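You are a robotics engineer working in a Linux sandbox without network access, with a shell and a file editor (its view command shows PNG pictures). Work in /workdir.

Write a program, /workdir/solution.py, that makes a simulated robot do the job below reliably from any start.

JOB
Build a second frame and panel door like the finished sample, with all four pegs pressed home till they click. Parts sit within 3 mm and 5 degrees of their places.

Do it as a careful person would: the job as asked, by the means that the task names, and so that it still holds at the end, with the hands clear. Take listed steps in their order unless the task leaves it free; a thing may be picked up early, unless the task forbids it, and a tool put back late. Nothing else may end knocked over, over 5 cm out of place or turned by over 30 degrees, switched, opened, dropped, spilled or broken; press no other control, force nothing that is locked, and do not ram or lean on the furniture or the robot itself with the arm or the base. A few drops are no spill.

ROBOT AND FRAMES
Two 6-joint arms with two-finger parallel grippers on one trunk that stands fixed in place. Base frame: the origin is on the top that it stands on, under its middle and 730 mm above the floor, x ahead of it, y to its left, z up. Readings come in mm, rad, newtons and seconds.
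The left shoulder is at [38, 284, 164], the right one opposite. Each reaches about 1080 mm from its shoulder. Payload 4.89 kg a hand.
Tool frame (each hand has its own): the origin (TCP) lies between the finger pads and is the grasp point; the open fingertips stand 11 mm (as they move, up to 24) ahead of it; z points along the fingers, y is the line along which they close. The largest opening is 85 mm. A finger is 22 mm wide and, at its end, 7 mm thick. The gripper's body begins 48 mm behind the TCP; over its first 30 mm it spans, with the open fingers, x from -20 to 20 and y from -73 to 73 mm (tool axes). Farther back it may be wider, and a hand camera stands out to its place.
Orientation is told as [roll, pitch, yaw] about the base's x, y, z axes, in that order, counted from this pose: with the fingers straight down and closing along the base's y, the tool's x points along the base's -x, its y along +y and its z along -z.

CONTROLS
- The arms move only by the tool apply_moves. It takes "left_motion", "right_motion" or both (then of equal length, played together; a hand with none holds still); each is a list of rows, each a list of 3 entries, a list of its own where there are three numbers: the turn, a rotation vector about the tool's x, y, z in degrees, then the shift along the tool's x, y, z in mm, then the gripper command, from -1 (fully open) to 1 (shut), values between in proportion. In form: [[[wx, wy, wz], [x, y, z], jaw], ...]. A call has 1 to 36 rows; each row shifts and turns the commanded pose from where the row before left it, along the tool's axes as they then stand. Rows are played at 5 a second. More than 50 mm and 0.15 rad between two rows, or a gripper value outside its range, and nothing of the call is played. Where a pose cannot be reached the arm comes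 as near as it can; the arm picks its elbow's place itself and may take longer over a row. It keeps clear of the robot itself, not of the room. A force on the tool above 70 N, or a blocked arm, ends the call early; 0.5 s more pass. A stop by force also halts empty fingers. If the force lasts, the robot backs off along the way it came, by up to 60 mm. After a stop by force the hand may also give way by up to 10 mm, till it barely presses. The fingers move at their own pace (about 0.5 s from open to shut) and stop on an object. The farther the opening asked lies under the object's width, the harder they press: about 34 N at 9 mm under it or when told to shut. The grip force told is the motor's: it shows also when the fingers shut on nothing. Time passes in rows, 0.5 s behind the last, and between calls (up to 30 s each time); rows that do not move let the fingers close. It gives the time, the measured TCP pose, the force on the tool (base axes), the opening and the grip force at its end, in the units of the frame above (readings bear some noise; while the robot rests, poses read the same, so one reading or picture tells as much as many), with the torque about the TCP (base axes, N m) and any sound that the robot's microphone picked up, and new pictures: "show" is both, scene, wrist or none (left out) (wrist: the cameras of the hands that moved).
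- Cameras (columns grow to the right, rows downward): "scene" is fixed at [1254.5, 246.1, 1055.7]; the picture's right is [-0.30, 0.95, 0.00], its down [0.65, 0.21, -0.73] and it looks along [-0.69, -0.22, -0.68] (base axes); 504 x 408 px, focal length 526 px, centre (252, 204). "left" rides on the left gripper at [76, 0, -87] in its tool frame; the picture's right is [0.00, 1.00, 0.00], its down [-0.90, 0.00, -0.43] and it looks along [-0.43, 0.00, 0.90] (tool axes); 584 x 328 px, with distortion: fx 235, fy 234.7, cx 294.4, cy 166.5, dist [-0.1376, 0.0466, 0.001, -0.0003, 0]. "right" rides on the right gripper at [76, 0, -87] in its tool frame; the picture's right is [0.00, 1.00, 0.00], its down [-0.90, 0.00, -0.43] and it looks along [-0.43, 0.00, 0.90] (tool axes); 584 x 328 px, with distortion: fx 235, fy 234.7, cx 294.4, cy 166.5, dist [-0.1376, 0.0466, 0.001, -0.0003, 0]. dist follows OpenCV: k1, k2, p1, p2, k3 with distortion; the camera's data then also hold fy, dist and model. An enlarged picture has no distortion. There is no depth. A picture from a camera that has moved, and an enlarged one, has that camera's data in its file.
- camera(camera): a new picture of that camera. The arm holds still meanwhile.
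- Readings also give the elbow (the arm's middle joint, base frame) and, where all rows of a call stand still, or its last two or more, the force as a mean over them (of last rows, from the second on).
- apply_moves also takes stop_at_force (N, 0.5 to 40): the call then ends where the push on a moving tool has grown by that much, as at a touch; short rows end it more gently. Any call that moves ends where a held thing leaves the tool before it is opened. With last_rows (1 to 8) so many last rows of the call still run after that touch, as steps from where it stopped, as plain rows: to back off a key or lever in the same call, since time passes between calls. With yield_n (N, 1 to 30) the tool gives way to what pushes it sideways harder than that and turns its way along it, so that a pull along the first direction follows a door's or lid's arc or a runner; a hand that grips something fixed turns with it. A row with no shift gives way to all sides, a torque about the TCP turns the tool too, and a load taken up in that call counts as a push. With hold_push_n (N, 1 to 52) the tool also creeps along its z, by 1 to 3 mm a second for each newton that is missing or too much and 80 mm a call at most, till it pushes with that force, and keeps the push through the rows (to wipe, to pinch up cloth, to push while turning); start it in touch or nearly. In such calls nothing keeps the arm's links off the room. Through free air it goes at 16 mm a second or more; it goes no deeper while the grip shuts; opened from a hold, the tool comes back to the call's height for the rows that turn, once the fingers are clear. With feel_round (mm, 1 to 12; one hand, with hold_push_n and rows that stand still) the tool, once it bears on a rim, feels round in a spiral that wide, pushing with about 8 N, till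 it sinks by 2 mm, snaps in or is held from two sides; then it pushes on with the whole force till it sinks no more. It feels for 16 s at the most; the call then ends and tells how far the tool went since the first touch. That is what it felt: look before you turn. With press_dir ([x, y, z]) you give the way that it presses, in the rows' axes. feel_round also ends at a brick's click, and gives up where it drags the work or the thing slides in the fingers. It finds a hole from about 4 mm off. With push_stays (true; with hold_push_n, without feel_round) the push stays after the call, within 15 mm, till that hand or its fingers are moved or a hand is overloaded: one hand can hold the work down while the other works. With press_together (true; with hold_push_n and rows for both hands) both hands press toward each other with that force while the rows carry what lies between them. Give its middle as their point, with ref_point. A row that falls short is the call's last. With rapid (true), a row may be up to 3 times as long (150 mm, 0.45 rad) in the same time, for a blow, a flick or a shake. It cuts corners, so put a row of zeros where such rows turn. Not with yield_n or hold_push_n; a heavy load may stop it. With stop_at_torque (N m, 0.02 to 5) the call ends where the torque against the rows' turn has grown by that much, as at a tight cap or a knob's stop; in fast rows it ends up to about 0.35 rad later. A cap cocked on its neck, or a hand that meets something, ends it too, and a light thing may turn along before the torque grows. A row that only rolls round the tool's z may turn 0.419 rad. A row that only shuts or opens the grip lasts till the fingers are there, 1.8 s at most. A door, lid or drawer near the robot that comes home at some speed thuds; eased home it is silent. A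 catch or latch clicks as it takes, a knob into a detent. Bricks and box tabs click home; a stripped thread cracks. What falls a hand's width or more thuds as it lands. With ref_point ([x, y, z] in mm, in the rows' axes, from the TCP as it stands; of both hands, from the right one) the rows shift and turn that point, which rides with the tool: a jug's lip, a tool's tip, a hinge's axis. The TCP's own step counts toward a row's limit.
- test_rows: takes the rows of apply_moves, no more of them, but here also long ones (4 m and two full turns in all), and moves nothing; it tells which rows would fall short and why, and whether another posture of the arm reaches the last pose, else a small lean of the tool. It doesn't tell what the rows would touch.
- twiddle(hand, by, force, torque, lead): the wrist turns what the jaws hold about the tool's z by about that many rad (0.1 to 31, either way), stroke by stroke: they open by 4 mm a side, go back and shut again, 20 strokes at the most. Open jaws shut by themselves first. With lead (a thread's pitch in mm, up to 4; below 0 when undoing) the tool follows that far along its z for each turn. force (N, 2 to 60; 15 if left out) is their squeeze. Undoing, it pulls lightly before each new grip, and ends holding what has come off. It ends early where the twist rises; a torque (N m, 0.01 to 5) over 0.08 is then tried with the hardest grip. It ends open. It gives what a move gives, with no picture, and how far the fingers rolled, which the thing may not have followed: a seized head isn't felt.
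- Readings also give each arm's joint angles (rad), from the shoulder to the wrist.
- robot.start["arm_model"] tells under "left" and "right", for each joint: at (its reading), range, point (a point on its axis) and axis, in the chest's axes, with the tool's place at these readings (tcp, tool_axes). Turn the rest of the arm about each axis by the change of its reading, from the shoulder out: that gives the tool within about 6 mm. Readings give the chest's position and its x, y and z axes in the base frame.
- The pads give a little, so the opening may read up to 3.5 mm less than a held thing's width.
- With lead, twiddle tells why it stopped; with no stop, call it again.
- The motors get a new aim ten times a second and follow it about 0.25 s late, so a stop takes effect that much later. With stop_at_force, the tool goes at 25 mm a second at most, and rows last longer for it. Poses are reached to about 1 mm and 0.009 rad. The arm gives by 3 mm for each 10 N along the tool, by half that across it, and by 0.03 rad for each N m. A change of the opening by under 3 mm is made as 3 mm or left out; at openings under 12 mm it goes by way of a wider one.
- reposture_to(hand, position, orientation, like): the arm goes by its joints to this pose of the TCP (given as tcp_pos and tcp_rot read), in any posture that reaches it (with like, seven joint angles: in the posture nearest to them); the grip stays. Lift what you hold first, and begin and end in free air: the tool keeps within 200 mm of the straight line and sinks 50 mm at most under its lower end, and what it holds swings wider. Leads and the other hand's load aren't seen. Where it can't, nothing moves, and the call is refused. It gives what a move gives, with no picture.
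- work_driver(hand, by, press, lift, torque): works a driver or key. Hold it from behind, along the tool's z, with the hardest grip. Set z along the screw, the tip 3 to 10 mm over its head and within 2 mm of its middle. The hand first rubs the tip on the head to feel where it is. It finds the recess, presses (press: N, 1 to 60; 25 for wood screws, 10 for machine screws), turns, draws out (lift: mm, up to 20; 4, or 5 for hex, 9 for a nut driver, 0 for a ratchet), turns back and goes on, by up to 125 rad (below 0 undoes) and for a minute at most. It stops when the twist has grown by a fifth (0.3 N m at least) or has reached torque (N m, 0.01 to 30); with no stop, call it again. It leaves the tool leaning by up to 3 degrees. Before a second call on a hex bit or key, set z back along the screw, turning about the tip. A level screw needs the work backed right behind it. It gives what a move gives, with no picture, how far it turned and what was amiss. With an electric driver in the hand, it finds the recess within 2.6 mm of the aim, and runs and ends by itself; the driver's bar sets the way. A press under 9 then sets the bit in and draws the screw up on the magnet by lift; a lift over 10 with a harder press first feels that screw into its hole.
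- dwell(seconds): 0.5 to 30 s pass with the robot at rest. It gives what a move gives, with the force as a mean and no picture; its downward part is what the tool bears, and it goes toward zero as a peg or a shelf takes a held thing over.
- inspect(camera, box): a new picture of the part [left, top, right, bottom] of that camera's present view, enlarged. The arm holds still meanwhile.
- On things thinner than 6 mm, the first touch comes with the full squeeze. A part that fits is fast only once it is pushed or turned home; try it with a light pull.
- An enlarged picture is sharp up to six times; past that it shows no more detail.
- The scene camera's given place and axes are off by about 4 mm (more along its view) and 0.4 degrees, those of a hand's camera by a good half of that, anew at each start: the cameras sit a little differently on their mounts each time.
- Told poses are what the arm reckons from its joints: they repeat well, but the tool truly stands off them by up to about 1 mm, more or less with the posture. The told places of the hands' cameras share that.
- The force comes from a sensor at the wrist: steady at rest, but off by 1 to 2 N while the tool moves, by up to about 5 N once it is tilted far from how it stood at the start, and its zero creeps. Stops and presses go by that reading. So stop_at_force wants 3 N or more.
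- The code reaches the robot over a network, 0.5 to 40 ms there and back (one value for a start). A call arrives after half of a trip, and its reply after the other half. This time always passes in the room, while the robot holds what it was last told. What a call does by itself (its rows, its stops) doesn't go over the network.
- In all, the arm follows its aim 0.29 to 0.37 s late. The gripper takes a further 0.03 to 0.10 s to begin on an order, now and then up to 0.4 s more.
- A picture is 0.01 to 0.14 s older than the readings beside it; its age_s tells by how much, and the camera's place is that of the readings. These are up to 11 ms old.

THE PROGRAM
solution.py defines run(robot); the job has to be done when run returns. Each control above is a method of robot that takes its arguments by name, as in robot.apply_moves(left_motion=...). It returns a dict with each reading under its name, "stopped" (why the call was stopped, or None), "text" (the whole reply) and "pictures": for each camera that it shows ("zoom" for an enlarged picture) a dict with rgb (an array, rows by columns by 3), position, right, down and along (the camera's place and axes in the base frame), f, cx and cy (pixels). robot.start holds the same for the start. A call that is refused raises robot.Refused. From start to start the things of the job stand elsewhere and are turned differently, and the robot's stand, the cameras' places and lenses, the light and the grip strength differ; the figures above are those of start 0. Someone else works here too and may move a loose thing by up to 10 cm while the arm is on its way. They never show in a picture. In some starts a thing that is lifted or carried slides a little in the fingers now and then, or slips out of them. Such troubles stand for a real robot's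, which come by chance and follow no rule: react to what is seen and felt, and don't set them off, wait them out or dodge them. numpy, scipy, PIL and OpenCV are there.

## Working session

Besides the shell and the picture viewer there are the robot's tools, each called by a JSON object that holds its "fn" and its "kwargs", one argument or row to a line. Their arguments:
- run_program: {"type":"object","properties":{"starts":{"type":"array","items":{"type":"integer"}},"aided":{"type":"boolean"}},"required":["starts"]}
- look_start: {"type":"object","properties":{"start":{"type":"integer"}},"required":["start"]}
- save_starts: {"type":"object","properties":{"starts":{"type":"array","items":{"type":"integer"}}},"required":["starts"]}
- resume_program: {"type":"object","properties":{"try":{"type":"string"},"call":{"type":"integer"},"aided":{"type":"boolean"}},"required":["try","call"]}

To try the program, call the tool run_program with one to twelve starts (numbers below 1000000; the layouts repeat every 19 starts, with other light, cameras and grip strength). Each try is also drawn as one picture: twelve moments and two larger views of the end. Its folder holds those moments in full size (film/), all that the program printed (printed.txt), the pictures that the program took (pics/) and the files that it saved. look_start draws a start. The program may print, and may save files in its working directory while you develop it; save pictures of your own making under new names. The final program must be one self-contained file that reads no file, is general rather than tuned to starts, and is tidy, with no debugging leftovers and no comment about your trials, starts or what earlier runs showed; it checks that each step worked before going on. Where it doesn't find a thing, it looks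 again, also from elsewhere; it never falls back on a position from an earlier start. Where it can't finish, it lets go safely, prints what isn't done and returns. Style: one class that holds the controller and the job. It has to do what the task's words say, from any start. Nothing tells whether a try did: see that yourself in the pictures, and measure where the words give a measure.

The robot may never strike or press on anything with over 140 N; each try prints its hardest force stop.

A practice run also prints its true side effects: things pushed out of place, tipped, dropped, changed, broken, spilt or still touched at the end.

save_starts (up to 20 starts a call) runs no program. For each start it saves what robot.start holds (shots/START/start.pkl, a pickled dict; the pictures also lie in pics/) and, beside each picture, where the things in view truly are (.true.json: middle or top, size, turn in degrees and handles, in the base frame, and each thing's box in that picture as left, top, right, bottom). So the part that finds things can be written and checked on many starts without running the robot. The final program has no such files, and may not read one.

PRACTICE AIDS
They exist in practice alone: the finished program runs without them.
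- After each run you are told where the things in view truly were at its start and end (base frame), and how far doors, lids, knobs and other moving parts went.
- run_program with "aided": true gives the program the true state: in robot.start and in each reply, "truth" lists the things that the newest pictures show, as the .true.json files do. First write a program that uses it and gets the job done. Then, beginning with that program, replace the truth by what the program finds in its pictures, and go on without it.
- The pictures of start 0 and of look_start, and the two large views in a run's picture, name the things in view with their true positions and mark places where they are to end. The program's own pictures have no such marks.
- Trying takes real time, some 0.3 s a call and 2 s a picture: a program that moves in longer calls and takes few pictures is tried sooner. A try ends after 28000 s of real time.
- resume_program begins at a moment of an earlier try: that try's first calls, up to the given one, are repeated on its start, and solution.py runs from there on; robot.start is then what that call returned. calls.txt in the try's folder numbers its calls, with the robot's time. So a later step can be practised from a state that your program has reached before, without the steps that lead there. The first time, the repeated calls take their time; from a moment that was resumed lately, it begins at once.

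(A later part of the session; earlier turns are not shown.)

```bash
cd /workdir && cat src/20_vision.py
```

```text
    # ------------------------------------------------------------------ pictures

    def make_view(self, hand, picture, pos, rot, opening):
        """Wraps an enlarged picture: colour balanced on the blue board, with the gripper masked."""
        rgb = cv2.GaussianBlur(picture["rgb"].astype(np.float32), (0, 0), 0.8)
        log = np.log(rgb + 6)
        blue = log[..., 2] - log[..., 0] > 0.2
        if blue.mean() > 0.2 and picture["f"] < 400:
            r, g, b = np.median(log[blue][::7], axis=0)
            self.balance[hand] = np.array([g - r - 0.24, 0.0, g - b + 0.22], np.float32)
        told = np.array([picture["right"], picture["down"], picture["along"]], float)
        view = SimpleNamespace(hand=hand, rgb=rgb, log=log + self.balance[hand], f=picture["f"],
                               centre=np.array([picture["cx"], picture["cy"]]) - 0.5,
                               told_eye=np.array(picture["position"], float) + self.bias[hand],
                               told_axes=Rotation.from_matrix(told).as_matrix(),
                               clear=np.ones(rgb.shape[:2], np.uint8))
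        self.remount(view)
        margin = 1.0 if self.mount[hand].any() else 3.0
        for middle, axes, half in self.gripper_boxes(pos, rot, opening):
            self.fill(view.clear, view, self.corners((middle, axes, half + margin)), 0)
        view.dark = self.dark_mask(view)
        return view

    def remount(self, view):
        """Applies the measured error of the camera's mount to the place that the robot told."""
        shift, turn = np.split(self.mount[view.hand], 2)
        view.eye = view.told_eye + shift @ view.told_axes
        view.axes = Rotation.from_rotvec(turn).as_matrix().T @ view.told_axes

    @staticmethod
    def project(view, points):
        local = (points - view.eye) @ view.axes.T
        return view.f * local[..., :2] / np.maximum(local[..., 2:], 1.0) + view.centre

    def rays(self, view, pixels):
        flat = (pixels - view.centre) / view.f
        return self.unit(np.concatenate([flat, np.ones_like(flat[..., :1])], -1) @ view.axes)

    def on_plane(self, view, pixels, height):
        ray = self.rays(view, np.asarray(pixels, float))
        return view.eye + ray * (height - view.eye[2]) / np.minimum(ray[..., 2:], -0.01)

    @staticmethod
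    def sample(image, pixels):
        pixels = pixels.astype(np.float32)
        if pixels.ndim == 2:
            return cv2.remap(image, pixels[None], None, cv2.INTER_LINEAR)[0]
        return cv2.remap(image, pixels, None, cv2.INTER_LINEAR)

    def fill(self, image, view, points, value):
        """Paints the convex outline of these points."""
        outline = np.clip(self.project(view, points), -8000, 8000)
        cv2.fillConvexPoly(image, cv2.convexHull(np.round(outline).astype(np.int32)), value)

    def visible(self, view, points, others):
        """Which points lie in the picture, behind neither the gripper nor one of these things."""
        pixels = self.project(view, points)
        inside = np.all((pixels > 4) & (pixels < np.array(view.clear.shape[::-1]) - 5), axis=1)
        return inside & (self.sample(view.clear, pixels) > 0) & ~self.hidden(points, view.eye, self.boxes(others))

    @staticmethod
    def tinted(log, tint):
        """Where log colours have this tint, and a level that is higher inside such a thing than round it."""
        red, warm = log[..., 0] - log[..., 1], log[..., 0] - log[..., 2]
        if tint == "red":
            return red > 0.31, 1.5 * red
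        if tint == "white":
            return (warm > -0.15) & (warm < 0.29), log[..., 2]
        if tint == "blue":
            return warm < -0.2, -warm
        return (warm > 0.14) & (red < 0.33), log[..., 0]

    # ------------------------------------------------------------------ matching edges

    def edge_table(self, kind):
        """Points along the edges of a kind, with their direction and the two faces that meet there."""
        if kind not in self.edge_tables:
            rows, axes = [], np.eye(3)
            for size in KINDS[kind]["boxes"]:
                for i, j, k in ((0, 1, 2), (1, 0, 2)):
                    count = int(min(size[i] / 2.5, 30 + size[i] / 12))
                    for a, b in itertools.product((-1, 1), repeat=2):
                        base = (a * axes[j] + b * axes[k]) * size / 2
                        for t in np.linspace(3 - size[i] / 2, size[i] / 2 - 3, count):
                            rows.append((base + t * axes[i], axes[i], a * axes[j], b * axes[k], size))
            for hole in KINDS[kind]["holes"]:
                for angle in range(15, 360, 30):
                    ring = self.turned(angle)
                    rows.append((hole + HOLE_RADIUS * ring[:, 0], ring[:, 1], UP, UP, (99, 99, 99)))
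            self.edge_tables[kind] = [np.array(column, float) for column in zip(*rows)]
        return self.edge_tables[kind]

    def box_outline(self, kind, eye, focal):
        """The edges that a part shows to an eye in its own frame, but for those that nearly coincide."""
        points, along, first, second, size = self.edge_table(kind)
        sight = eye - points
        scale = focal / np.sum(sight ** 2, 1)
        narrowest = np.minimum(np.sum(first * sight, 1) * np.sum(np.abs(second) * size, 1),
                               np.sum(second * sight, 1) * np.sum(np.abs(first) * size, 1)) * scale
        outward = first + second
        own = [(np.zeros(3), np.eye(3), np.array(box) / 2) for box in KINDS[kind]["boxes"]]
        keep = ((narrowest <= 0) | (narrowest > 4)) & ~self.hidden(points + 0.05 * outward, eye, own)
        return points[keep], along[keep], outward[keep] * [1, 1, 0.2]

    def peg_outline(self, eye):
        """A peg's outline, seen from an eye in its own frame."""
        axis, slant = np.array([1.0, 0.0, 0.0]), self.unit(eye)[0]
        side = self.unit(np.cross(axis, eye))
        front = np.cross(side, axis)
        stations, radii = np.array(PEG_PROFILE).T
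        rows = []
        for x in np.r_[np.linspace(-14, -5.5, 8), np.linspace(-1.5, 12.5, 11), 14.2, 15.4]:
            for way in (side, -side):
                rows.append((x * axis + np.interp(x, stations, radii) * way, axis - 0.5 * way * (x > 13.3), way))
        for end in (-1, 1):
            x, radius = PEG_PROFILE[np.argmax(end * stations * math.sqrt(1 - slant ** 2) + radii * abs(slant))]
            for angle in np.linspace(-0.8, 0.8, 8):
                spoke = math.copysign(math.cos(angle), -end * slant) * front + math.sin(angle) * side
                rows.append((x * axis + radius * spoke, np.cross(axis, spoke), end * axis))
        points, along, outward = (np.array(column) for column in zip(*rows))
        return points, self.unit(along), 0.3 * outward

    def edge_hits(self, part, view, others, reach):
        """Looks across each visible edge for the step in colour nearest to it, up to reach mm away.

        Gives the model's points, the normals of the planes of sight through the steps, each point's
        distance from its plane, how clear each step is, and whether its edge runs lengthwise.
        """
        eye = (view.eye - part.pos) @ part.rot
        edges = self.peg_outline(eye) if part.kind == "peg" else self.box_outline(part.kind, eye, view.f)
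        points, along, outward = (column @ part.rot.T for column in edges)
        points = points + part.pos
        near = [p for p in others if p is not part and p.kind != "board" and np.linalg.norm(p.pos - part.pos) < 600]
        keep = self.visible(view, points + outward, near)
        if keep.sum() < 4:
            return np.zeros((0, 3)), np.zeros((0, 3)), np.zeros(0), np.zeros(0), np.zeros(0, bool)
        points, along = points[keep], along[keep]
        pixels = self.project(view, points)
        tangent = self.unit(self.project(view, points + along) - pixels)
        across = tangent[:, ::-1] * [1, -1]
        width = max(reach * view.f / np.median((points - view.eye) @ view.axes[2]), 2.0)
        steps = np.arange(-math.ceil(width) - 2, math.ceil(width) + 3)
        line = pixels[:, None] + steps[None, :, None] * across[:, None]
        profile = sum(self.sample(view.rgb, line + t * tangent[:, None]) for t in (-1.5, 0, 1.5)) / 3
        level = profile.mean(axis=(1, 2))[:, None] + 25
        slope = np.linalg.norm(profile[:, 2:] - profile[:, :-2], axis=2) / level
        before, here, after = slope[:, :-2], slope[:, 1:-1], slope[:, 2:]
        merit = np.sqrt(here) * ((here >= before) & (here > after)) * np.exp(-0.7 * (steps[2:-2] / width) ** 2)
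        merit *= self.sample(view.clear, line[:, 2:-2]) > 0
        pick = np.arange(len(points)), merit.argmax(1)
        bend = np.minimum(before[pick] - 2 * here[pick] + after[pick], -1e-6)
        offset = steps[2:-2][pick[1]] + np.clip(0.5 * (before[pick] - after[pick]) / bend, -0.5, 0.5)
        normals = self.unit(np.cross(self.rays(view, pixels + offset[:, None] * across), along))
        clear = np.clip((here[pick] - 0.03) / 0.07, 0, 1) * (merit[pick] > 0)
        return points, normals, np.sum(normals * (points - view.eye), 1), clear, np.abs(along @ part.rot[:, 0]) > 0.99

    def fit(self, parts, views, others=(), reaches=(5, 3, 2, 1.2, 1.2), free=False, hand=None):
        """Moves the parts (and, if a hand is named, its camera's mount) till their edges match the views.

        Parts keep their height and tilt unless they are free. Each one's support becomes the share of
        its visible edges that match, with more weight on the worse of the lengthwise and crosswise ones.
        """
        scene = list(parts) + list(others)
        moved = np.zeros((len(parts), 6))
        size = 6 * len(parts) + 6
        first_mount = self.mount[hand] if hand else None
        for reach in reaches:
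            system, pull = np.zeros((size, size)), np.zeros(size)
            for n, part in enumerate(parts):
                own = np.r_[6 * n:6 * n + 6, size - 6:size]
                agree, shown = np.zeros(2), np.zeros(2)
                for view in views:
                    points, normals, gaps, clear, lengthwise = self.edge_hits(part, view, scene, reach)
                    weight = clear / (1 + (gaps / (0.35 * reach)) ** 2) ** 2
                    slopes = np.hstack([normals, np.cross(points - part.pos, normals), -normals @ view.axes.T,
                                        -np.cross(points - view.eye, normals) @ view.axes.T])
                    system[np.ix_(own, own)] += slopes.T @ (slopes * weight[:, None])
                    pull[own] -= slopes.T @ (gaps * weight)
                    grain = np.linalg.norm(part.pos - view.eye) / view.f
                    agree += np.bincount(lengthwise, clear * (np.abs(gaps) < max(0.6, 1.3 * grain)), 2)
                    shown += np.bincount(lengthwise, minlength=2)
                overall = agree.sum() / max(shown.sum(), 20)
                part.support = (overall + np.min((agree + 4 * overall) / (shown + 4))) / 2
                turning = 0.05 * max(KINDS[part.kind]["boxes"][-1]) ** 2
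                stiff = np.array([0.2, 0.2, 0.3, 100, 100, turning] if free else [0.3, 0.3, 1e6, 1e10, 1e10, turning])
                system[own[:6], own[:6]] += stiff
                pull[own[:6]] -= stiff * moved[n] * (0.1 if free else 1)
            loose = np.array([0.3] * 3 + [1e5] * 3) if hand else np.full(6, 1e14)
            system[-6:, -6:] += np.diag(loose)
            if hand:
                pull[-6:] -= loose * (self.mount[hand] - first_mount)
            step = np.linalg.solve(system, pull).reshape(-1, 6)
            moved += step[:-1]
            for part, change in zip(parts, step):
                part.pos = part.pos + change[:3]
                part.rot = Rotation.from_rotvec(change[3:]).as_matrix() @ part.rot
            if hand:
                self.mount[hand] = self.mount[hand] + step[-1]
                for view in views:
                    self.remount(view)
        return parts[0]

    # ------------------------------------------------------------------ finding parts

    def outline_maps(self, views, tint, height, middle, reach, cell):
        """Seen from above at this height: the inward flow over a tint's edges, and where the tint lies."""
        xs, ys = (np.arange(-(r // cell), r // cell + 1) * cell + m for m, r in zip(middle, reach))
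        grid = np.stack(np.broadcast_arrays(xs[None], ys[:, None], height), -1)
        total = np.zeros((3,) + grid.shape[:2], np.float32)
        count = np.zeros(grid.shape[:2], np.float32)
        for view in views:
            pixels = self.project(view, grid)
            seen = cv2.erode(self.sample(view.clear, pixels), np.ones((5, 5), np.uint8)).astype(np.float32)
            inside, level = self.tinted(self.sample(view.log, pixels), tint)
            slope = np.array(np.gradient(cv2.GaussianBlur(level, (0, 0), 0.9)))
            slope /= np.maximum(np.hypot(*slope), 0.07)
            total += seen * np.concatenate([slope, inside[None]])
            count += seen
        total /= np.maximum(count, 1)
        flow = -(np.gradient(total[0], axis=0) + np.gradient(total[1], axis=1))
        return cv2.GaussianBlur(flow, (0, 0), 0.7), total[2]

    def candidates(self, views, kind, middle, reach, most):
        """The best places for a flat part of this kind, by how well its outline and colour match."""
        cell, spec = 5.0 if kind == "board" else 2.0, KINDS[kind]
        shapes = spec["boxes"][-1:] if kind == "panel" else spec["boxes"]
        flow, inside = self.outline_maps(views, spec["tint"], spec["mid"] + shapes[0][2] / 2, middle, reach, cell)
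        sizes = [(round(length / cell), round(width / cell)) for length, width, _ in shapes]
        perimeter = 2 * (sizes[-1][0] + sizes[0][1])
        centre = (np.array(flow.shape[::-1]) - 1) / 2
        found = []
        for yaw in np.arange(-90, 90, 0.5 if kind == "board" else 2.0):
            warp = cv2.getRotationMatrix2D(centre, yaw, 1.0)
            span = np.abs(warp[:, :2]) @ centre
            warp[:, 2] += span - centre
            canvas = tuple(int(2 * s) + 1 for s in span)
            turned = cv2.warpAffine(flow, warp, canvas)
            score = sum(cv2.boxFilter(turned, -1, size, normalize=False) for size in sizes)
            if len(sizes) == 2:
                score -= cv2.boxFilter(turned, -1, (sizes[0][0], sizes[1][1]), normalize=False)
            filled = cv2.boxFilter(cv2.warpAffine(inside, warp, canvas), -1, sizes[0])
            score *= np.minimum(filled / {"sample": 0.6, "board": 0.4}.get(kind, 0.9), 1) ** 2 / perimeter
            for _ in range(most):
                _, best, _, spot = cv2.minMaxLoc(score)
                xy = middle + ((np.array(spot) - 0.5 * (1 - np.array(sizes[0]) % 2) - span) @ warp[:, :2]) * cell
                found.append((best, xy, yaw))
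                cv2.circle(score, spot, 12, 0.0, -1)
        kept = []
        for best, xy, yaw in sorted(found, key=lambda entry: -entry[0]):
            if best > 0.2 and len(kept) < most and all(np.linalg.norm(xy - p.pos[:2]) > 24 for p in kept):
                kept.append(self.part_at(kind, xy, yaw))
        return kept

    def settle(self, guess, views, others):
        """The pose of a part near this guess: flat if that explains the views, else tilted."""
        turns = (0, 180) if guess.kind == "stile" else (0,)
        flats = [self.fit([self.part_at(guess.kind, guess.pos, self.heading(guess) + turn)], views, others)
                 for turn in turns]
        best = max(flats, key=lambda part: part.support)
        if best.support < 0.75 and guess.kind in WOODEN:
            tilts = []
            for flat, lean in itertools.product(flats, ((0, 0), (18, 0), (-18, 0), (0, 7), (0, -7))):
                part = self.copy(flat)
                part.rot = flat.rot @ Rotation.from_euler("xy", lean, degrees=True).as_matrix()
                tilts.append(self.fit([part], views, others, (7, 6, 5, 4, 3, 2, 1.5, 1.2, 1.2), free=True))
            leaning = max(tilts, key=lambda part: part.support)
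            if leaning.support > best.support + 0.1 and leaning.pos[2] > 8:
                return leaning
        return best

    def overlaps(self, part, others):
        """Whether a good share of this part lies where one of the others is."""
        return np.mean(self.distance(self.footprint(part), self.boxes(others)) < 0) > 0.3

    def find(self, views, kinds, wanted, middle, reach, known):
        """The best supported parts of these look-alike kinds that do not lie where a known thing is."""
        found = []
        ranked = itertools.zip_longest(*(self.candidates(views, kind, middle, reach, wanted + 6) for kind in kinds))
        for guess in filter(None, itertools.chain(*ranked)):
            if not self.overlaps(guess, list(known) + [part for part in found if part.support > 0.65]):
                fits = [self.settle(self.part_at(kind, guess.pos, self.heading(guess)), views, known) for kind in kinds]
                found.append(max(fits, key=lambda part: part.support))
                if sum(part.support > 0.65 for part in found) >= wanted:
                    break
        kept = []
        for part in sorted(found, key=lambda part: -part.support):
            if part.support > 0.45 and len(kept) < wanted and not self.overlaps(part, list(known) + kept):
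                kept.append(part)
        return kept

    def find_fence(self, views, board, others):
        """The white strip that crosses the board near its middle."""
        def whiteness(fence):
            top = self.footprint(fence) * [1, 1, 0] + 16.2 * UP
            logs = [self.sample(view.log, self.project(view, top))[self.visible(view, top, others)] for view in views]
            white, level = self.tinted(np.vstack(logs), "white")
            return np.sum(white * np.exp(level)) / (len(level) + 100)

        fence = max((self.beside(board, "fence", 0, y, 0) for y in range(-170, 170, 3)), key=whiteness)
        return self.fit([fence], views, others)

    def groove_contrast(self, rail, view, side, others):
        """How sharply a groove's lips show on one side of a rail; None if that side is hidden."""
        along, heights = np.meshgrid(np.linspace(-55, 55, 45), np.arange(-7, 7.1, 0.5))
        local = np.stack([along, np.full_like(along, side * 22.7), heights], -1)
        points = rail.pos + local @ rail.rot.T
        seen = self.visible(view, points.reshape(-1, 3), others).reshape(along.shape)[heights[:, 0] > -5].all(axis=0)
        if seen.sum() < 10:
            return None
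        profile = np.median(self.sample(view.log, self.project(view, points))[:, seen].mean(axis=2), axis=1)
        step, middles = np.abs(profile[3:] - profile[:-3]), heights[3:, 0] - 0.75
        return step[np.abs(middles - 3.5) < 2].max() + step[np.abs(middles + 3.5) < 1.5].max()

    # ------------------------------------------------------------------ finding pegs

    @staticmethod
    def brush(view, radius):
        """A round kernel of about this radius on the board."""
        size = 2 * round(radius * view.f / (view.eye[2] - BOARD_TOP)) + 1
        return cv2.getStructuringElement(cv2.MORPH_ELLIPSE, (size, size))

    def dark_mask(self, view, depth=0.5):
        """Where a picture has the brown of the pegs, darker than most of it by this log ratio."""
        red, green, blue = np.moveaxis(view.log, -1, 0)
        dark = blue < np.percentile(blue[view.clear > 0], 70) - depth
        brown = (dark & (np.abs(red - blue - 0.15) < 0.3) & (red - green < 0.3)).astype(np.uint8)
        return cv2.morphologyEx(brown, cv2.MORPH_CLOSE, self.brush(view, 1.5)) & view.clear

    def dark_spots(self, view, others):
        """The dark patches of about a peg's size that no known thing explains, the likeliest first."""
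        mask = self.dark_mask(view, 0.6)
        for part in others:
            if part.kind in ("sample", "peg"):
                middle, rot, half = self.boxes([part])[0]
                self.fill(mask, view, self.corners((middle, rot, half + [1, 1, 15 if part.kind == "sample" else 1])), 0)
            for hole in KINDS[part.kind]["holes"]:
                self.fill(mask, view, self.corners((part.pos + part.rot @ hole, part.rot, np.array([5.0, 5.0, 0]))), 0)
        scale = view.f / (view.eye[2] - BOARD_TOP)
        brush = self.brush(view, 2.2)
        count, labels = cv2.connectedComponents(cv2.morphologyEx(mask, cv2.MORPH_OPEN, brush))
        spots = []
        for label in range(1, count):
            patch = (labels == label).astype(np.uint8)
            points = self.on_plane(view, np.argwhere(patch)[:, ::-1], KINDS["peg"]["mid"])
            area = len(points) / scale ** 2
            if 50 < area < 1200:
                spreads, ways = np.linalg.eigh(np.cov(points[:, :2].T))
                rim = cv2.dilate(patch, brush) > cv2.dilate(patch, None)
                contrast = np.median(view.log[rim, 2]) - np.median(view.log[patch > 0, 2])
                behind = self.hidden(points, view.eye, self.boxes(p for p in others if p.kind in WOODEN)).mean()
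                merit = contrast * min(area / 200, 1) * min(11 ** 2 / spreads[1], 1) * (1 - 0.6 * behind)
                spots.append(SimpleNamespace(pos=points.mean(axis=0), eye=view.eye, merit=merit,
                                             yaw=math.degrees(math.atan2(ways[1, 1], ways[0, 1]))))
        return sorted(spots, key=lambda spot: -spot.merit)

    def peg_cover(self, peg, views, others):
        """The share of a peg's visible body that the pictures show dark."""
        rings = [(x, r * math.cos(a), r * math.sin(a)) for x in np.linspace(-15, 14, 14)
                 for r, a in ((0, 0), (2.5, 0), (2.5, 1.6), (2.5, 3.1), (2.5, 4.7))]
        points = peg.pos + np.array(rings) @ peg.rot.T
        dark = [self.sample(view.dark, self.project(view, points))[self.visible(view, points, others)]
                for view in views]
        return np.concatenate(dark).sum() / max(sum(map(len, dark)), 15 * len(views))

    def settle_peg(self, spot, views, others):
        """The pose of the peg that makes this dark patch: lying, leaning or standing. None if there is none."""
        ray = self.unit(spot.pos - spot.eye)
        best = None
        ends = (0, 180)
        stages = [itertools.product((15.4, 4.4), ends, [3], [0]),
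                  itertools.product((11.0, 19.0), ends, (-25, 25), [0]),
                  itertools.product((28.0, 40.0), [0], (90, -90), [0]),
                  itertools.product((29.4, 37.4), ends, [3], [0]),
                  itertools.product([15.4], (-25, 0, 25, 155, 180, 205), [3], (-13, 13))]
        for stage in stages:
            for height, turn, slope, shift in stage:
                rot = self.turned(spot.yaw + turn, slope)
                shown = height + (7 if abs(slope) == 90 else 0)
                pos = spot.pos + ray * (shown - spot.pos[2]) / ray[2] + (height - shown) * UP + shift * rot[:, 0]
                peg = self.fit([self.new_part("peg", pos, rot)], views, others, (5, 4, 3, 2, 1.5, 1, 0.8), free=True)
                peg.rot = self.turned(self.heading(peg), self.slope(peg))
                peg.support *= self.peg_cover(peg, views, others) ** 2 * (peg.pos[2] > 1)
                if best is None or peg.support > best.support:
                    best = peg
            if best.support > 0.8:
                break
        return self.rested(best, views, others) if best.support > 0.45 else None

    def rested(self, peg, views, others):
        """Sets a measured peg down on the board or the table, where that is what it lies on."""
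        slope = 3.0 if abs(self.slope(peg) - 3) < 5 else self.slope(peg)
        outside = np.max(np.abs((peg.pos - self.board.pos) @ self.board.rot)[:2] - [175, 530])
        floors = [0.0] * int(outside > -17) + [BOARD_TOP] * int(outside < 17)
        height = min((floor + self.peg_height(slope) for floor in floors), key=lambda z: abs(z - peg.pos[2]))
        if abs(height - peg.pos[2]) < 7:
            lying = self.new_part("peg", [*peg.pos[:2], height], self.turned(self.heading(peg), slope))
            self.fit([lying], views, others, (3, 2, 2))
            peg.pos, peg.rot = lying.pos, lying.rot
        return peg
```

```bash
cd /workdir && cat src/30_arm.py src/40_scene.py
```

```text
    # ------------------------------------------------------------------ the arms

    def tool(self, yaw, pitch=0.0):
        """The tool's axes: a positive pitch swings the fingers toward the camera's side."""
        return self.turned(yaw, pitch) @ FINGERS_DOWN

    def pose(self, hand):
        rot = Rotation.from_euler("xyz", self.reply[f"{hand}_tcp_rot"]).as_matrix() @ FINGERS_DOWN
        return np.array(self.reply[f"{hand}_tcp_pos"], float) + self.bias[hand], rot

    def opening(self):
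        return self.reply[f"{self.hand}_opening"]

    def reach(self, hand, pos, rot):
        """What the arm has to spare at this pose (below zero if it must not go there), and its wrist's roll."""
        base, side = self.base[hand], SIDE[hand]
        x, y, z = (pos - 242 * rot[:, 2] - base).tolist()
        radius = math.hypot(x, y)
        if radius < 200:
            return -999.0, 0.0
        bearing = math.atan2(y, x) + side * math.asin(134 / radius)
        cos, sin = math.cos(bearing), math.sin(bearing)
        lean = math.atan2(rot[0, 2] * cos + rot[1, 2] * sin, -rot[2, 2])
        out, up = x * cos + y * sin - 100 * math.cos(lean), z - 100 * math.sin(lean)
        span = math.hypot(out, up)
        if not 130 < span < 810:
            return -999.0, 0.0
        lift = math.atan2(up, out) + math.acos((425 ** 2 + span ** 2 - 392 ** 2) / (850 * span))
        elbow = base[0] + 425 * math.cos(lift) * cos + min(0.0, 138 * side * sin)
        link = np.array([cos * math.cos(lean), sin * math.cos(lean), math.sin(lean)]) @ rot
        roll = math.degrees(math.atan2(-link[1], -link[0]))
        spare = min(810 - span, elbow - ELBOW_LIMIT, base[2] + up - 130, 3 * (168 - abs(roll)),
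                    math.hypot(*(pos - base)[:2]) - 150)
        return spare, roll

    def tall_things(self):
        """Boxes round the arms' feet, the post, the parked hand and the rack beyond the board's left end."""
        square = np.eye(3)
        tall = [(base * [1, 1, 0], square, np.array([68, 68, 230])) for base in self.base.values()]
        tall.append((np.zeros(3), square, np.array([35, 35, 900])))
        tall += [(self.aim[hand][0] + 170 * UP, square, np.array([110, 110, 200]))
                 for hand in self.parked if hand != self.hand]
        if self.board:
            tall.append((self.board.pos + self.board.rot @ [-160, 870, 0], self.board.rot, np.array([52, 300, 215])))
        return tall

    @staticmethod
    def box_points(boxes, count):
        grid = np.array(list(itertools.product(np.linspace(-1, 1, count), repeat=3)))
        return np.vstack([middle + (grid * half) @ rot.T for middle, rot, half in boxes])

    def hand_points(self, opening):
        """Points over the finger pads, and over the rest of the hand with its camera, in the tool's frame."""
        boxes = self.gripper_boxes(np.zeros(3), np.eye(3), opening)
        behind = [(np.array(middle), np.eye(3), np.array(half))
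                  for middle, half in (((81, 0, -98), (26, 24, 24)), ((0, 0, -190), (40, 40, 110)))]
        return self.box_points(boxes[1::3], 6), self.box_points(boxes[:1] + boxes[2::3] + boxes[3::3] + behind, 4)

    @staticmethod
    def between(start, goal, step, whole_turns=0, bulge=0.0, timing=0):
        """Poses from one pose to another; the turn comes early (timing 1), evenly (0) or late (-1)."""
        (first, axes), (last, end_axes) = start, goal
        change = axes.T @ end_axes
        tip = np.cross(UP, change[:, 2])
        swing = tip * math.acos(min(1.0, change[2, 2])) / max(np.linalg.norm(tip), 1e-9)
        twist = (Rotation.from_rotvec(-swing) * Rotation.from_matrix(change)).as_rotvec()[2] + 2 * math.pi * whole_turns
        count = math.ceil(max((np.linalg.norm(last - first) + 3 * bulge) / step,
                              (1 + abs(timing)) * (np.linalg.norm(swing) + abs(twist)) / 0.14, 1))
        shares = np.arange(1, count + 1)[:, None] / count
        turns = shares + timing * shares * (1 - shares)
        rots = axes @ (Rotation.from_rotvec(turns * swing) * Rotation.from_rotvec(turns * twist * UP)).as_matrix()
        return list(zip(first + shares * (last - first) + np.sin(math.pi * shares) * [bulge, 0, 0], rots))

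    def route(self, hand, start, goal, cargo=None):
        """Poses through free air that keep the arm, the hand and its cargo (points in its frame) clear; or None."""
        points = self.hand_points(self.jaw[hand])[1][::3]
        points = points if cargo is None else np.vstack([points, cargo])
        tall = self.tall_things()
        allowed = min([12.0] + [self.distance(pos + points @ rot.T, tall).min() - 2 for pos, rot in (start, goal)])
        spare, roll = self.reach(hand, *start)
        for bulge, timing, turns in itertools.product((0, 60, 130), (0, -1, 1), (0, 1, -1)):
            poses = self.between(start, goal, 45 if cargo is None else 32, turns, bulge, timing)
            spares, rolls = np.array([self.reach(hand, *pose) for pose in poses]).T
            if (spares.min() > min(-15.0, spare - 1) and np.abs(np.diff(rolls, prepend=roll)).max() < 90
                    and all(self.distance(pos + points @ rot.T, tall).min() > allowed for pos, rot in poses)):
                return poses
        return None

    def rows(self, poses):
        pos, rot = self.aim[self.hand]
        rows = []
        for new_pos, new_rot in poses:
            turn = np.degrees(Rotation.from_matrix(rot.T @ new_rot).as_rotvec())
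            rows.append([turn.tolist(), ((new_pos - pos) @ rot).tolist(), 1 - 2 * self.jaw[self.hand] / 85])
            pos, rot = new_pos, new_rot
        return rows

    def unobstructed(self, poses):
        """Whether the robot itself lets the working hand pass through these poses."""
        if all(np.linalg.norm((pos - base)[:2]) > 330 for pos, _ in poses for base in self.base.values()):
            return True
        stride = len(poses) // 30 + 1
        reply = self.robot.test_rows(**{f"{self.hand}_motion": self.rows(poses[::-stride][::-1])})
        return "fall short" not in reply["text"]

    def play(self, poses, **options):
        """Takes the working hand through these poses. Tells whether it got to the end unstopped."""
        hand = self.hand
        self.parked.discard(hand)
        rows = self.rows(poses + poses[-1:])
        for first in range(0, len(rows), 36):
            self.reply = self.robot.apply_moves(**{f"{hand}_motion": rows[first:first + 36]}, **options)
            self.clicks += any(sound in self.reply["text"] for sound in ("snap", "click"))
            if self.reply["stopped"]:
                self.aim[hand] = self.pose(hand)
                return False
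        self.aim[hand] = poses[-1]
        return True

    def follow(self, poses):
        """Plays poses through free air, where nothing should stop the hand."""
        if not self.play(poses):
            raise RuntimeError(f"a move was stopped: {self.reply['stopped']}")
        pos, rot = self.pose(self.hand)
        miss = max(np.linalg.norm(pos - poses[-1][0]), 2 * self.angle_between(rot, poses[-1][1]))
        if miss > 2.5:
            self.aim[self.hand] = pos, rot
        if miss > 22:
            raise RuntimeError("the arm fell short")

    def move(self, pos, rot=None, step=25.0):
        start = self.aim[self.hand]
        self.follow(self.between(start, (pos, start[1] if rot is None else rot), step))

    def feel(self, pos, force, rot=None, step=2.0):
        """Moves straight on till it gets there or the push has grown by this force. Tells whether it got there."""
        start = self.aim[self.hand]
        return self.play(self.between(start, (pos, start[1] if rot is None else rot), step), stop_at_force=force)

    def trim(self, pos, rot):
        """Goes to a pose nearby, and takes out what the arm misses it by."""
        self.move(pos, rot)
        for _ in range(2):
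            here = self.pose(self.hand)
            if np.linalg.norm(here[0] - pos) < 0.4 and self.angle_between(here[1], rot) < 0.25:
                break
            self.aim[self.hand] = here
            self.move(pos, rot)

    def set_jaw(self, opening):
        self.jaw[self.hand] = min(opening, 85.0)
        self.reply = self.robot.apply_moves(**{f"{self.hand}_motion": self.rows([self.aim[self.hand]])})

    def rise(self):
        pos = self.aim[self.hand][0]
        if pos[2] < CLEAR_HEIGHT - 1:
            self.move(np.array([pos[0], pos[1], CLEAR_HEIGHT]), step=15.0)

    def travel(self, hand, pos, rot, then=()):
        """Takes a hand through free air to this pose, if it can get there and to the poses that follow."""
        self.use(hand)
        self.rise()
        if not self.load:
            self.jaw[hand] = 85.0
        start, cargo = self.aim[hand], self.load and self.load.points
        hub = np.array([430.0, 90.0 * SIDE[hand], 150.0])
        for stops in ([], [(hub, rot)], [(hub, start[1])]):
            stops = [start, *stops, (pos, rot)]
            legs = [self.route(hand, first, second, cargo) for first, second in zip(stops, stops[1:])]
            if None not in legs and self.unobstructed(sum(legs, []) + list(then)):
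                self.follow(sum(legs, []))
                return True
        return False

    def park(self):
        """Lifts the working hand high out of the other one's way."""
        hand, side = self.hand, SIDE[self.hand]
        if hand not in self.parked:
            if not self.travel(hand, np.array([335.0, 170.0 * side, 555.0]), self.tool(-20 * side)):
                raise RuntimeError("there is no way to the resting place")
            self.parked.add(hand)

    def use(self, hand):
        if hand != self.hand:
            self.park()
            self.hand = hand

    # ------------------------------------------------------------------ looking

    def lens_of(self, hand, picture):
        """A hand camera's data, with its place and axes in the tool's frame."""
        pos, rot = self.pose(hand)
        return SimpleNamespace(place=(picture["position"] - pos) @ rot,
                               axes=np.array([picture["right"], picture["down"], picture["along"]]) @ rot,
                               f=picture["f"], centre=np.array([picture["cx"], picture["cy"]]),
                               dist=picture["dist"][:2], size=np.array(picture["rgb"].shape[1::-1]))

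    def raw_pixels(self, hand, pos, rot, points):
        """Where points fall in the hand camera's own, distorted picture."""
        lens = self.lens[hand]
        local = ((points - pos) @ rot - lens.place) @ lens.axes.T
        flat = local[:, :2] / np.maximum(local[:, 2:], 1.0)
        square = np.minimum(np.sum(flat ** 2, axis=1, keepdims=True), 3.0)
        return lens.centre + lens.f * flat * (1 + lens.dist[0] * square + lens.dist[1] * square ** 2)

    def snap(self, points, border=10.0):
        """An enlarged picture from the working hand that frames these points."""
        hand, size = self.hand, self.lens[self.hand].size
        pos, rot = self.pose(hand)
        padded = np.vstack([points + border * np.array([x, y, 0]) for x in (-1, 1) for y in (-1, 1)])
        pixels = np.clip(self.raw_pixels(hand, pos, rot, padded), 0, size)
        low, high = pixels.min(axis=0), pixels.max(axis=0)
        half = size / 2 * np.clip(np.max((high - low) / size), 0.2, 1.0)
        middle = np.clip((low + high) / 2, half, size - half)
        box = [round(float(edge)) for edge in (*(middle - half), *(middle + half))]
        picture = self.robot.inspect(camera=hand, box=box)["pictures"]["zoom"]
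        return self.make_view(hand, picture, pos, rot, min(self.opening(), 85.0))

    def look(self, points, offset, hands=HANDS, border=10.0):
        """A view of these points from about this offset from their middle."""
        middle = (points.min(axis=0) + points.max(axis=0)) / 2
        options = []
        for hand in hands:
            roll_now = self.reach(hand, *self.aim[hand])[1]
            for yaw, pitch, shift in itertools.product(range(-180, 180, 30), (-12, 0, 13, 26, 42), (0, 50, 110)):
                rot = self.tool(yaw, pitch)
                pos = middle + offset + [shift, 0, 0] - rot @ self.lens[hand].place
                spare, roll = self.reach(hand, pos, rot)
                if spare > 0 and pos[2] >= CLEAR_HEIGHT:
                    pixels = self.raw_pixels(hand, pos, rot, points) / self.lens[hand].size
                    outside = np.maximum(np.abs(pixels - [0.5, 0.35]) - [0.33, 0.3], 0).sum(axis=1).mean()
                    cost = 150 * outside + abs(roll - roll_now) / 90 + shift / 10 + 4 * (hand != self.hand)
                    options.append((cost + 10 / (spare + 5), hand, pos, rot))
        for _, hand, pos, rot in sorted(options, key=lambda option: option[0])[:25]:
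            if self.clearance(pos, rot, 85.0, self.tall_things())[1] > 15 and self.travel(hand, pos, rot):
                return self.snap(points, border)
        raise RuntimeError("there is no place to look from")

    # ------------------------------------------------------------------ keeping track of things

    def others(self, *parts):
        return [thing for thing in self.things if all(thing is not part for part in parts)]

    def loose(self, *kinds):
        return [thing for thing in self.things if thing.kind in kinds and not thing.fitted]

    def sweep(self, hand):
        """Four views from above that cover this hand's half of the table."""
        views, rot = [], self.tool(0, 25.5)
        for x, y in ((520, 110), (520, 390), (420, 380), (360, 110)):
            eye = np.array([x, SIDE[hand] * y, 430.0])
            if self.travel(hand, eye - rot @ self.lens[hand].place, rot):
                views.append(self.snap(eye * [1, 1, 0] + np.array([[-300, -250, 0], [80, 250, 0]]), 0.0))
        return views

    def find_wooden(self, views, known):
        """The door's parts that these views show and that are not known yet."""
        found = []
        for kinds, count in ((["stile"], 2), (["wide rail", "narrow rail"], 3), (["panel"], 2)):
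            wanted = count - sum(thing.kind in kinds for thing in known)
            if wanted:
                found += self.find(views, kinds, wanted, *TABLE, known + found)
        return found

    def calibrate(self, views):
        """Measures how the working hand's camera sits, from views all round the parts that it has seen."""
        hand = self.hand
        handy = np.array([430.0, SIDE[hand] * 200.0, 0.0])
        seen = self.find(views, ["sample"], 1, *TABLE, []) if hand == "right" else []
        seen += self.find_wooden(views, seen)
        good = [part for part in seen if part.kind in WOODEN and part.support > 0.7 and self.is_flat(part)]
        if not good:
            raise RuntimeError("no part shows clearly")
        middle = min(good, key=lambda part: np.linalg.norm(part.pos - handy)).pos
        middle = handy + np.clip(middle - handy, [-30, -120, 0], [60, 120, 0])
        region = middle + np.array(list(itertools.product((-130, 130), (-130, 130), [PART_MID])))
        around = []
        for yaw, pitch, height in ((-130, 0, 200), (-45, 0, 200), (45, 0, 200), (130, 0, 200), (90, 25, 260), (0, 0, 130)):
            if self.travel(hand, middle + height * UP, self.tool(yaw - 20 * SIDE[hand], pitch)):
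                around.append(self.snap(region, 0.0))
        good = [part for part in good if np.linalg.norm(part.pos - middle) < 260]
        self.fit(good, around, self.without(seen, good), (7, 6, 5, 4, 3, 2, 1.5, 1.2), hand=hand)
        good = [part for part in good if part.support > 0.6]
        if len(around) < 4 or not good:
            self.mount[hand] = np.zeros(6)
            raise RuntimeError("the camera could not be calibrated")
        self.fit(good, around, self.without(seen, good), (1.2, 1, 0.8), hand=hand)

    @staticmethod
    def without(things, these):
        return [thing for thing in things if all(thing is not one for one in these)]

    def survey(self):
        """Looks over the whole table and finds whatever is not where it was last seen."""
        views = []
        for hand in sorted(HANDS, key=lambda hand: hand != self.hand):
            own = self.sweep(hand)
            if not self.mount[hand].any():
                self.calibrate(own)
                for view in own:
                    self.remount(view)
            views += own
        known = [thing for thing in self.things if thing.kind not in WOODEN + ("peg",) or thing.fitted
                 or thing.kind != "peg" and self.refit(thing, views)]
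        for kind in ("sample", "block"):
            if not any(thing.kind == kind for thing in known):
                known += self.find(views, [kind], 1, *TABLE, known[:0])
        known += self.find_wooden(views, [thing for thing in known if thing.kind != "board"])
        if not self.board:
            boards = self.candidates(views, "board", TABLE[0], (330, 800), 1)
            if not boards:
                raise RuntimeError("the board is not to be seen")
            board = self.fit(boards, views, (), (8, 5, 3, 2))
            self.fence = self.find_fence(views, board, known)
            across = (self.fence.pos - board.pos) @ board.rot[:, 1]
            self.board = self.beside(board, "board", 0, across - FENCE_OFFSET, 0)
            self.fence = self.beside(self.board, "fence", 0, FENCE_OFFSET, 0)
            known += [self.board, self.fence]
        self.things = known
        self.add_pegs(views)

    def add_pegs(self, views):
        """Notes the pegs that these views show, as far as some are missing."""
        spots = sorted((spot for view in views for spot in self.dark_spots(view, self.things)), key=lambda s: -s.merit)
        tried = []
        for spot in spots:
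            x, y, _ = (spot.pos - self.board.pos) @ self.board.rot
            near = [peg.pos for peg in self.things if peg.kind == "peg"]
            if len(near) == 4 or len(tried) == 10 or spot.merit < 0.12:
                break
            if -260 < x < 200 and abs(y) < 550 and all(np.linalg.norm((spot.pos - pos)[:2]) > 12 for pos in near + tried):
                tried.append(spot.pos)
                showing = [view for view in views if self.visible(view, spot.pos[None], [])[0]]
                peg = self.settle_peg(spot, showing, self.things)
                if peg and all(np.linalg.norm(peg.pos - pos) > 8 for pos in near):
                    self.things.append(peg)

    def search_pegs(self):
        """Looks along the board from over its back edge and its middle, till a loose peg is known."""
        for x, y in itertools.product((-150, 0, 130), (-220, -60, 100, -380, 300, 460)):
            patch = self.board.pos + np.array([[x - 90, y - 100, 6], [x + 90, y + 100, 6]]) @ self.board.rot.T
            views = []
            for offset in ([-30, 40, 250], [10, -40, 250]):
                try:
                    views.append(self.look(patch, np.array(offset)))
                except RuntimeError:
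                    continue
            self.add_pegs(views)
            if self.loose("peg"):
                return
        raise RuntimeError("no peg is to be seen")

    def refit(self, part, views, reaches=(4, 2.5, 1.5, 1, 1)):
        """Corrects a thing's pose from these views, if it is about where it was. Tells whether it is."""
        trial = self.fit([self.copy(part)], views, self.others(part), reaches)
        if part.kind == "peg":
            trial.support *= self.peg_cover(trial, views, self.others(part))
        part.support = trial.support
        if trial.support > 0.55:
            part.pos, part.rot = trial.pos, trial.rot
        return trial.support > 0.55

    def refit_round(self, part, views):
        """Corrects the poses of the things next to a part."""
        for thing in self.others(part):
            if thing.kind != "peg" and self.distance(self.footprint(part), self.boxes([thing])).min() < 45:
                self.refit(thing, views, (2.5, 1.5, 1))

    def examine_peg(self, peg, hands=HANDS):
        """Measures a peg from two sides, also if it has rolled or been moved."""
        for reach, height in ((16, 175), (120, 260)):
            patch = peg.pos + np.array([[-reach, -reach, 0], [reach, reach, 0]])
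            sides = [self.turned(self.heading(peg) + turn)[:, 0] * 0.3 * height + height * UP for turn in range(0, 360, 45)]
            body = peg.pos + np.outer(np.linspace(-14, 14, 5), peg.rot[:, 0])
            blocked = [self.hidden(body, peg.pos + side, self.boxes(self.others(peg))).sum() for side in sides]
            first, second = min(itertools.combinations(range(8), 2), key=lambda pair: blocked[pair[0]] + blocked[pair[1]]
                                - abs((sides[pair[0]] - sides[pair[1]]) @ peg.rot[:, 1]) / 50)
            views = [self.look(patch, sides[first], hands, 16.0)]
            views.append(self.look(patch, sides[second], [self.hand], 16.0))
            self.refit_round(peg, views)
            spots = [spot for view in views for spot in self.dark_spots(view, self.others(peg))]
            spots.sort(key=lambda spot: np.linalg.norm(spot.pos - peg.pos) / 60 - spot.merit)
            best = None
            for spot in [SimpleNamespace(pos=peg.pos, eye=views[0].eye, yaw=self.heading(peg))] + spots[:3]:
                found = self.settle_peg(spot, views, self.others(peg))
                if found and all(np.linalg.norm(found.pos - thing.pos) > 7 for thing in self.others(peg)):
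                    best = found if best is None or found.support > best.support + 0.03 else best
                    if best.support > 0.85:
                        break
            if best:
                peg.pos, peg.rot, peg.support = best.pos, best.rot, best.support
                return
        self.things = self.others(peg)
        raise RuntimeError("a peg is not where it was seen")

    def relocate(self, part):
        """Finds a part again that is no longer quite where it was."""
        if part.kind == "peg":
            return self.examine_peg(part)
        patch = part.pos + np.array(list(itertools.product((-170, 170), (-200, 200), [0])))
        views = [self.look(patch, np.array([20, side, 350]), border=0.0) for side in (-40, 40)]
        known = [thing for thing in self.others(part) if thing.kind not in ("board", "fence")]
        found = self.find(views, [part.kind], 1, part.pos[:2], (260, 260), known)
        if not found or found[0].support < 0.6:
            raise RuntimeError(f"a {part.kind} is not where it was seen")
        part.pos, part.rot, part.sided = found[0].pos, found[0].rot, found[0].sided

    def confirm(self, part):
        """Measures a part from where the hand is. Tells whether it is still about where it was."""
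        views = [self.snap(self.extent([part]), 16.0)]
        self.refit_round(part, views)
        if self.refit(part, views) and part.support > 0.7:
            return True
        if part.kind != "peg":
            trial = self.settle(self.fit([self.copy(part)], views, self.others(part), (12, 9, 6)), views, self.others(part))
            if trial.support > max(part.support, 0.6):
                if part.kind != "stile" and trial.rot[:, 0] @ part.rot[:, 0] < 0:
                    trial.rot = trial.rot @ self.turned(180)
                part.pos, part.rot, part.support = trial.pos, trial.rot, trial.support
        return part.support > 0.55

    def find_groove(self, rail):
        """Looks at both sides of a wide rail, and turns its frame so that the groove faces +y."""
        contrasts = []
        for side in (1, -1):
            view = self.look(self.corners(self.boxes([rail])[0]), side * 125 * rail.rot[:, 1] + 185 * UP)
            if not self.refit(rail, [view]):
                return self.relocate(rail)
            contrasts.append(self.groove_contrast(rail, view, side, self.others(rail)))
        if None not in contrasts and max(contrasts) > 1.8 * min(contrasts):
            rail.rot = rail.rot @ self.turned(0 if contrasts[0] > contrasts[1] else 180)
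            rail.sided = True
```

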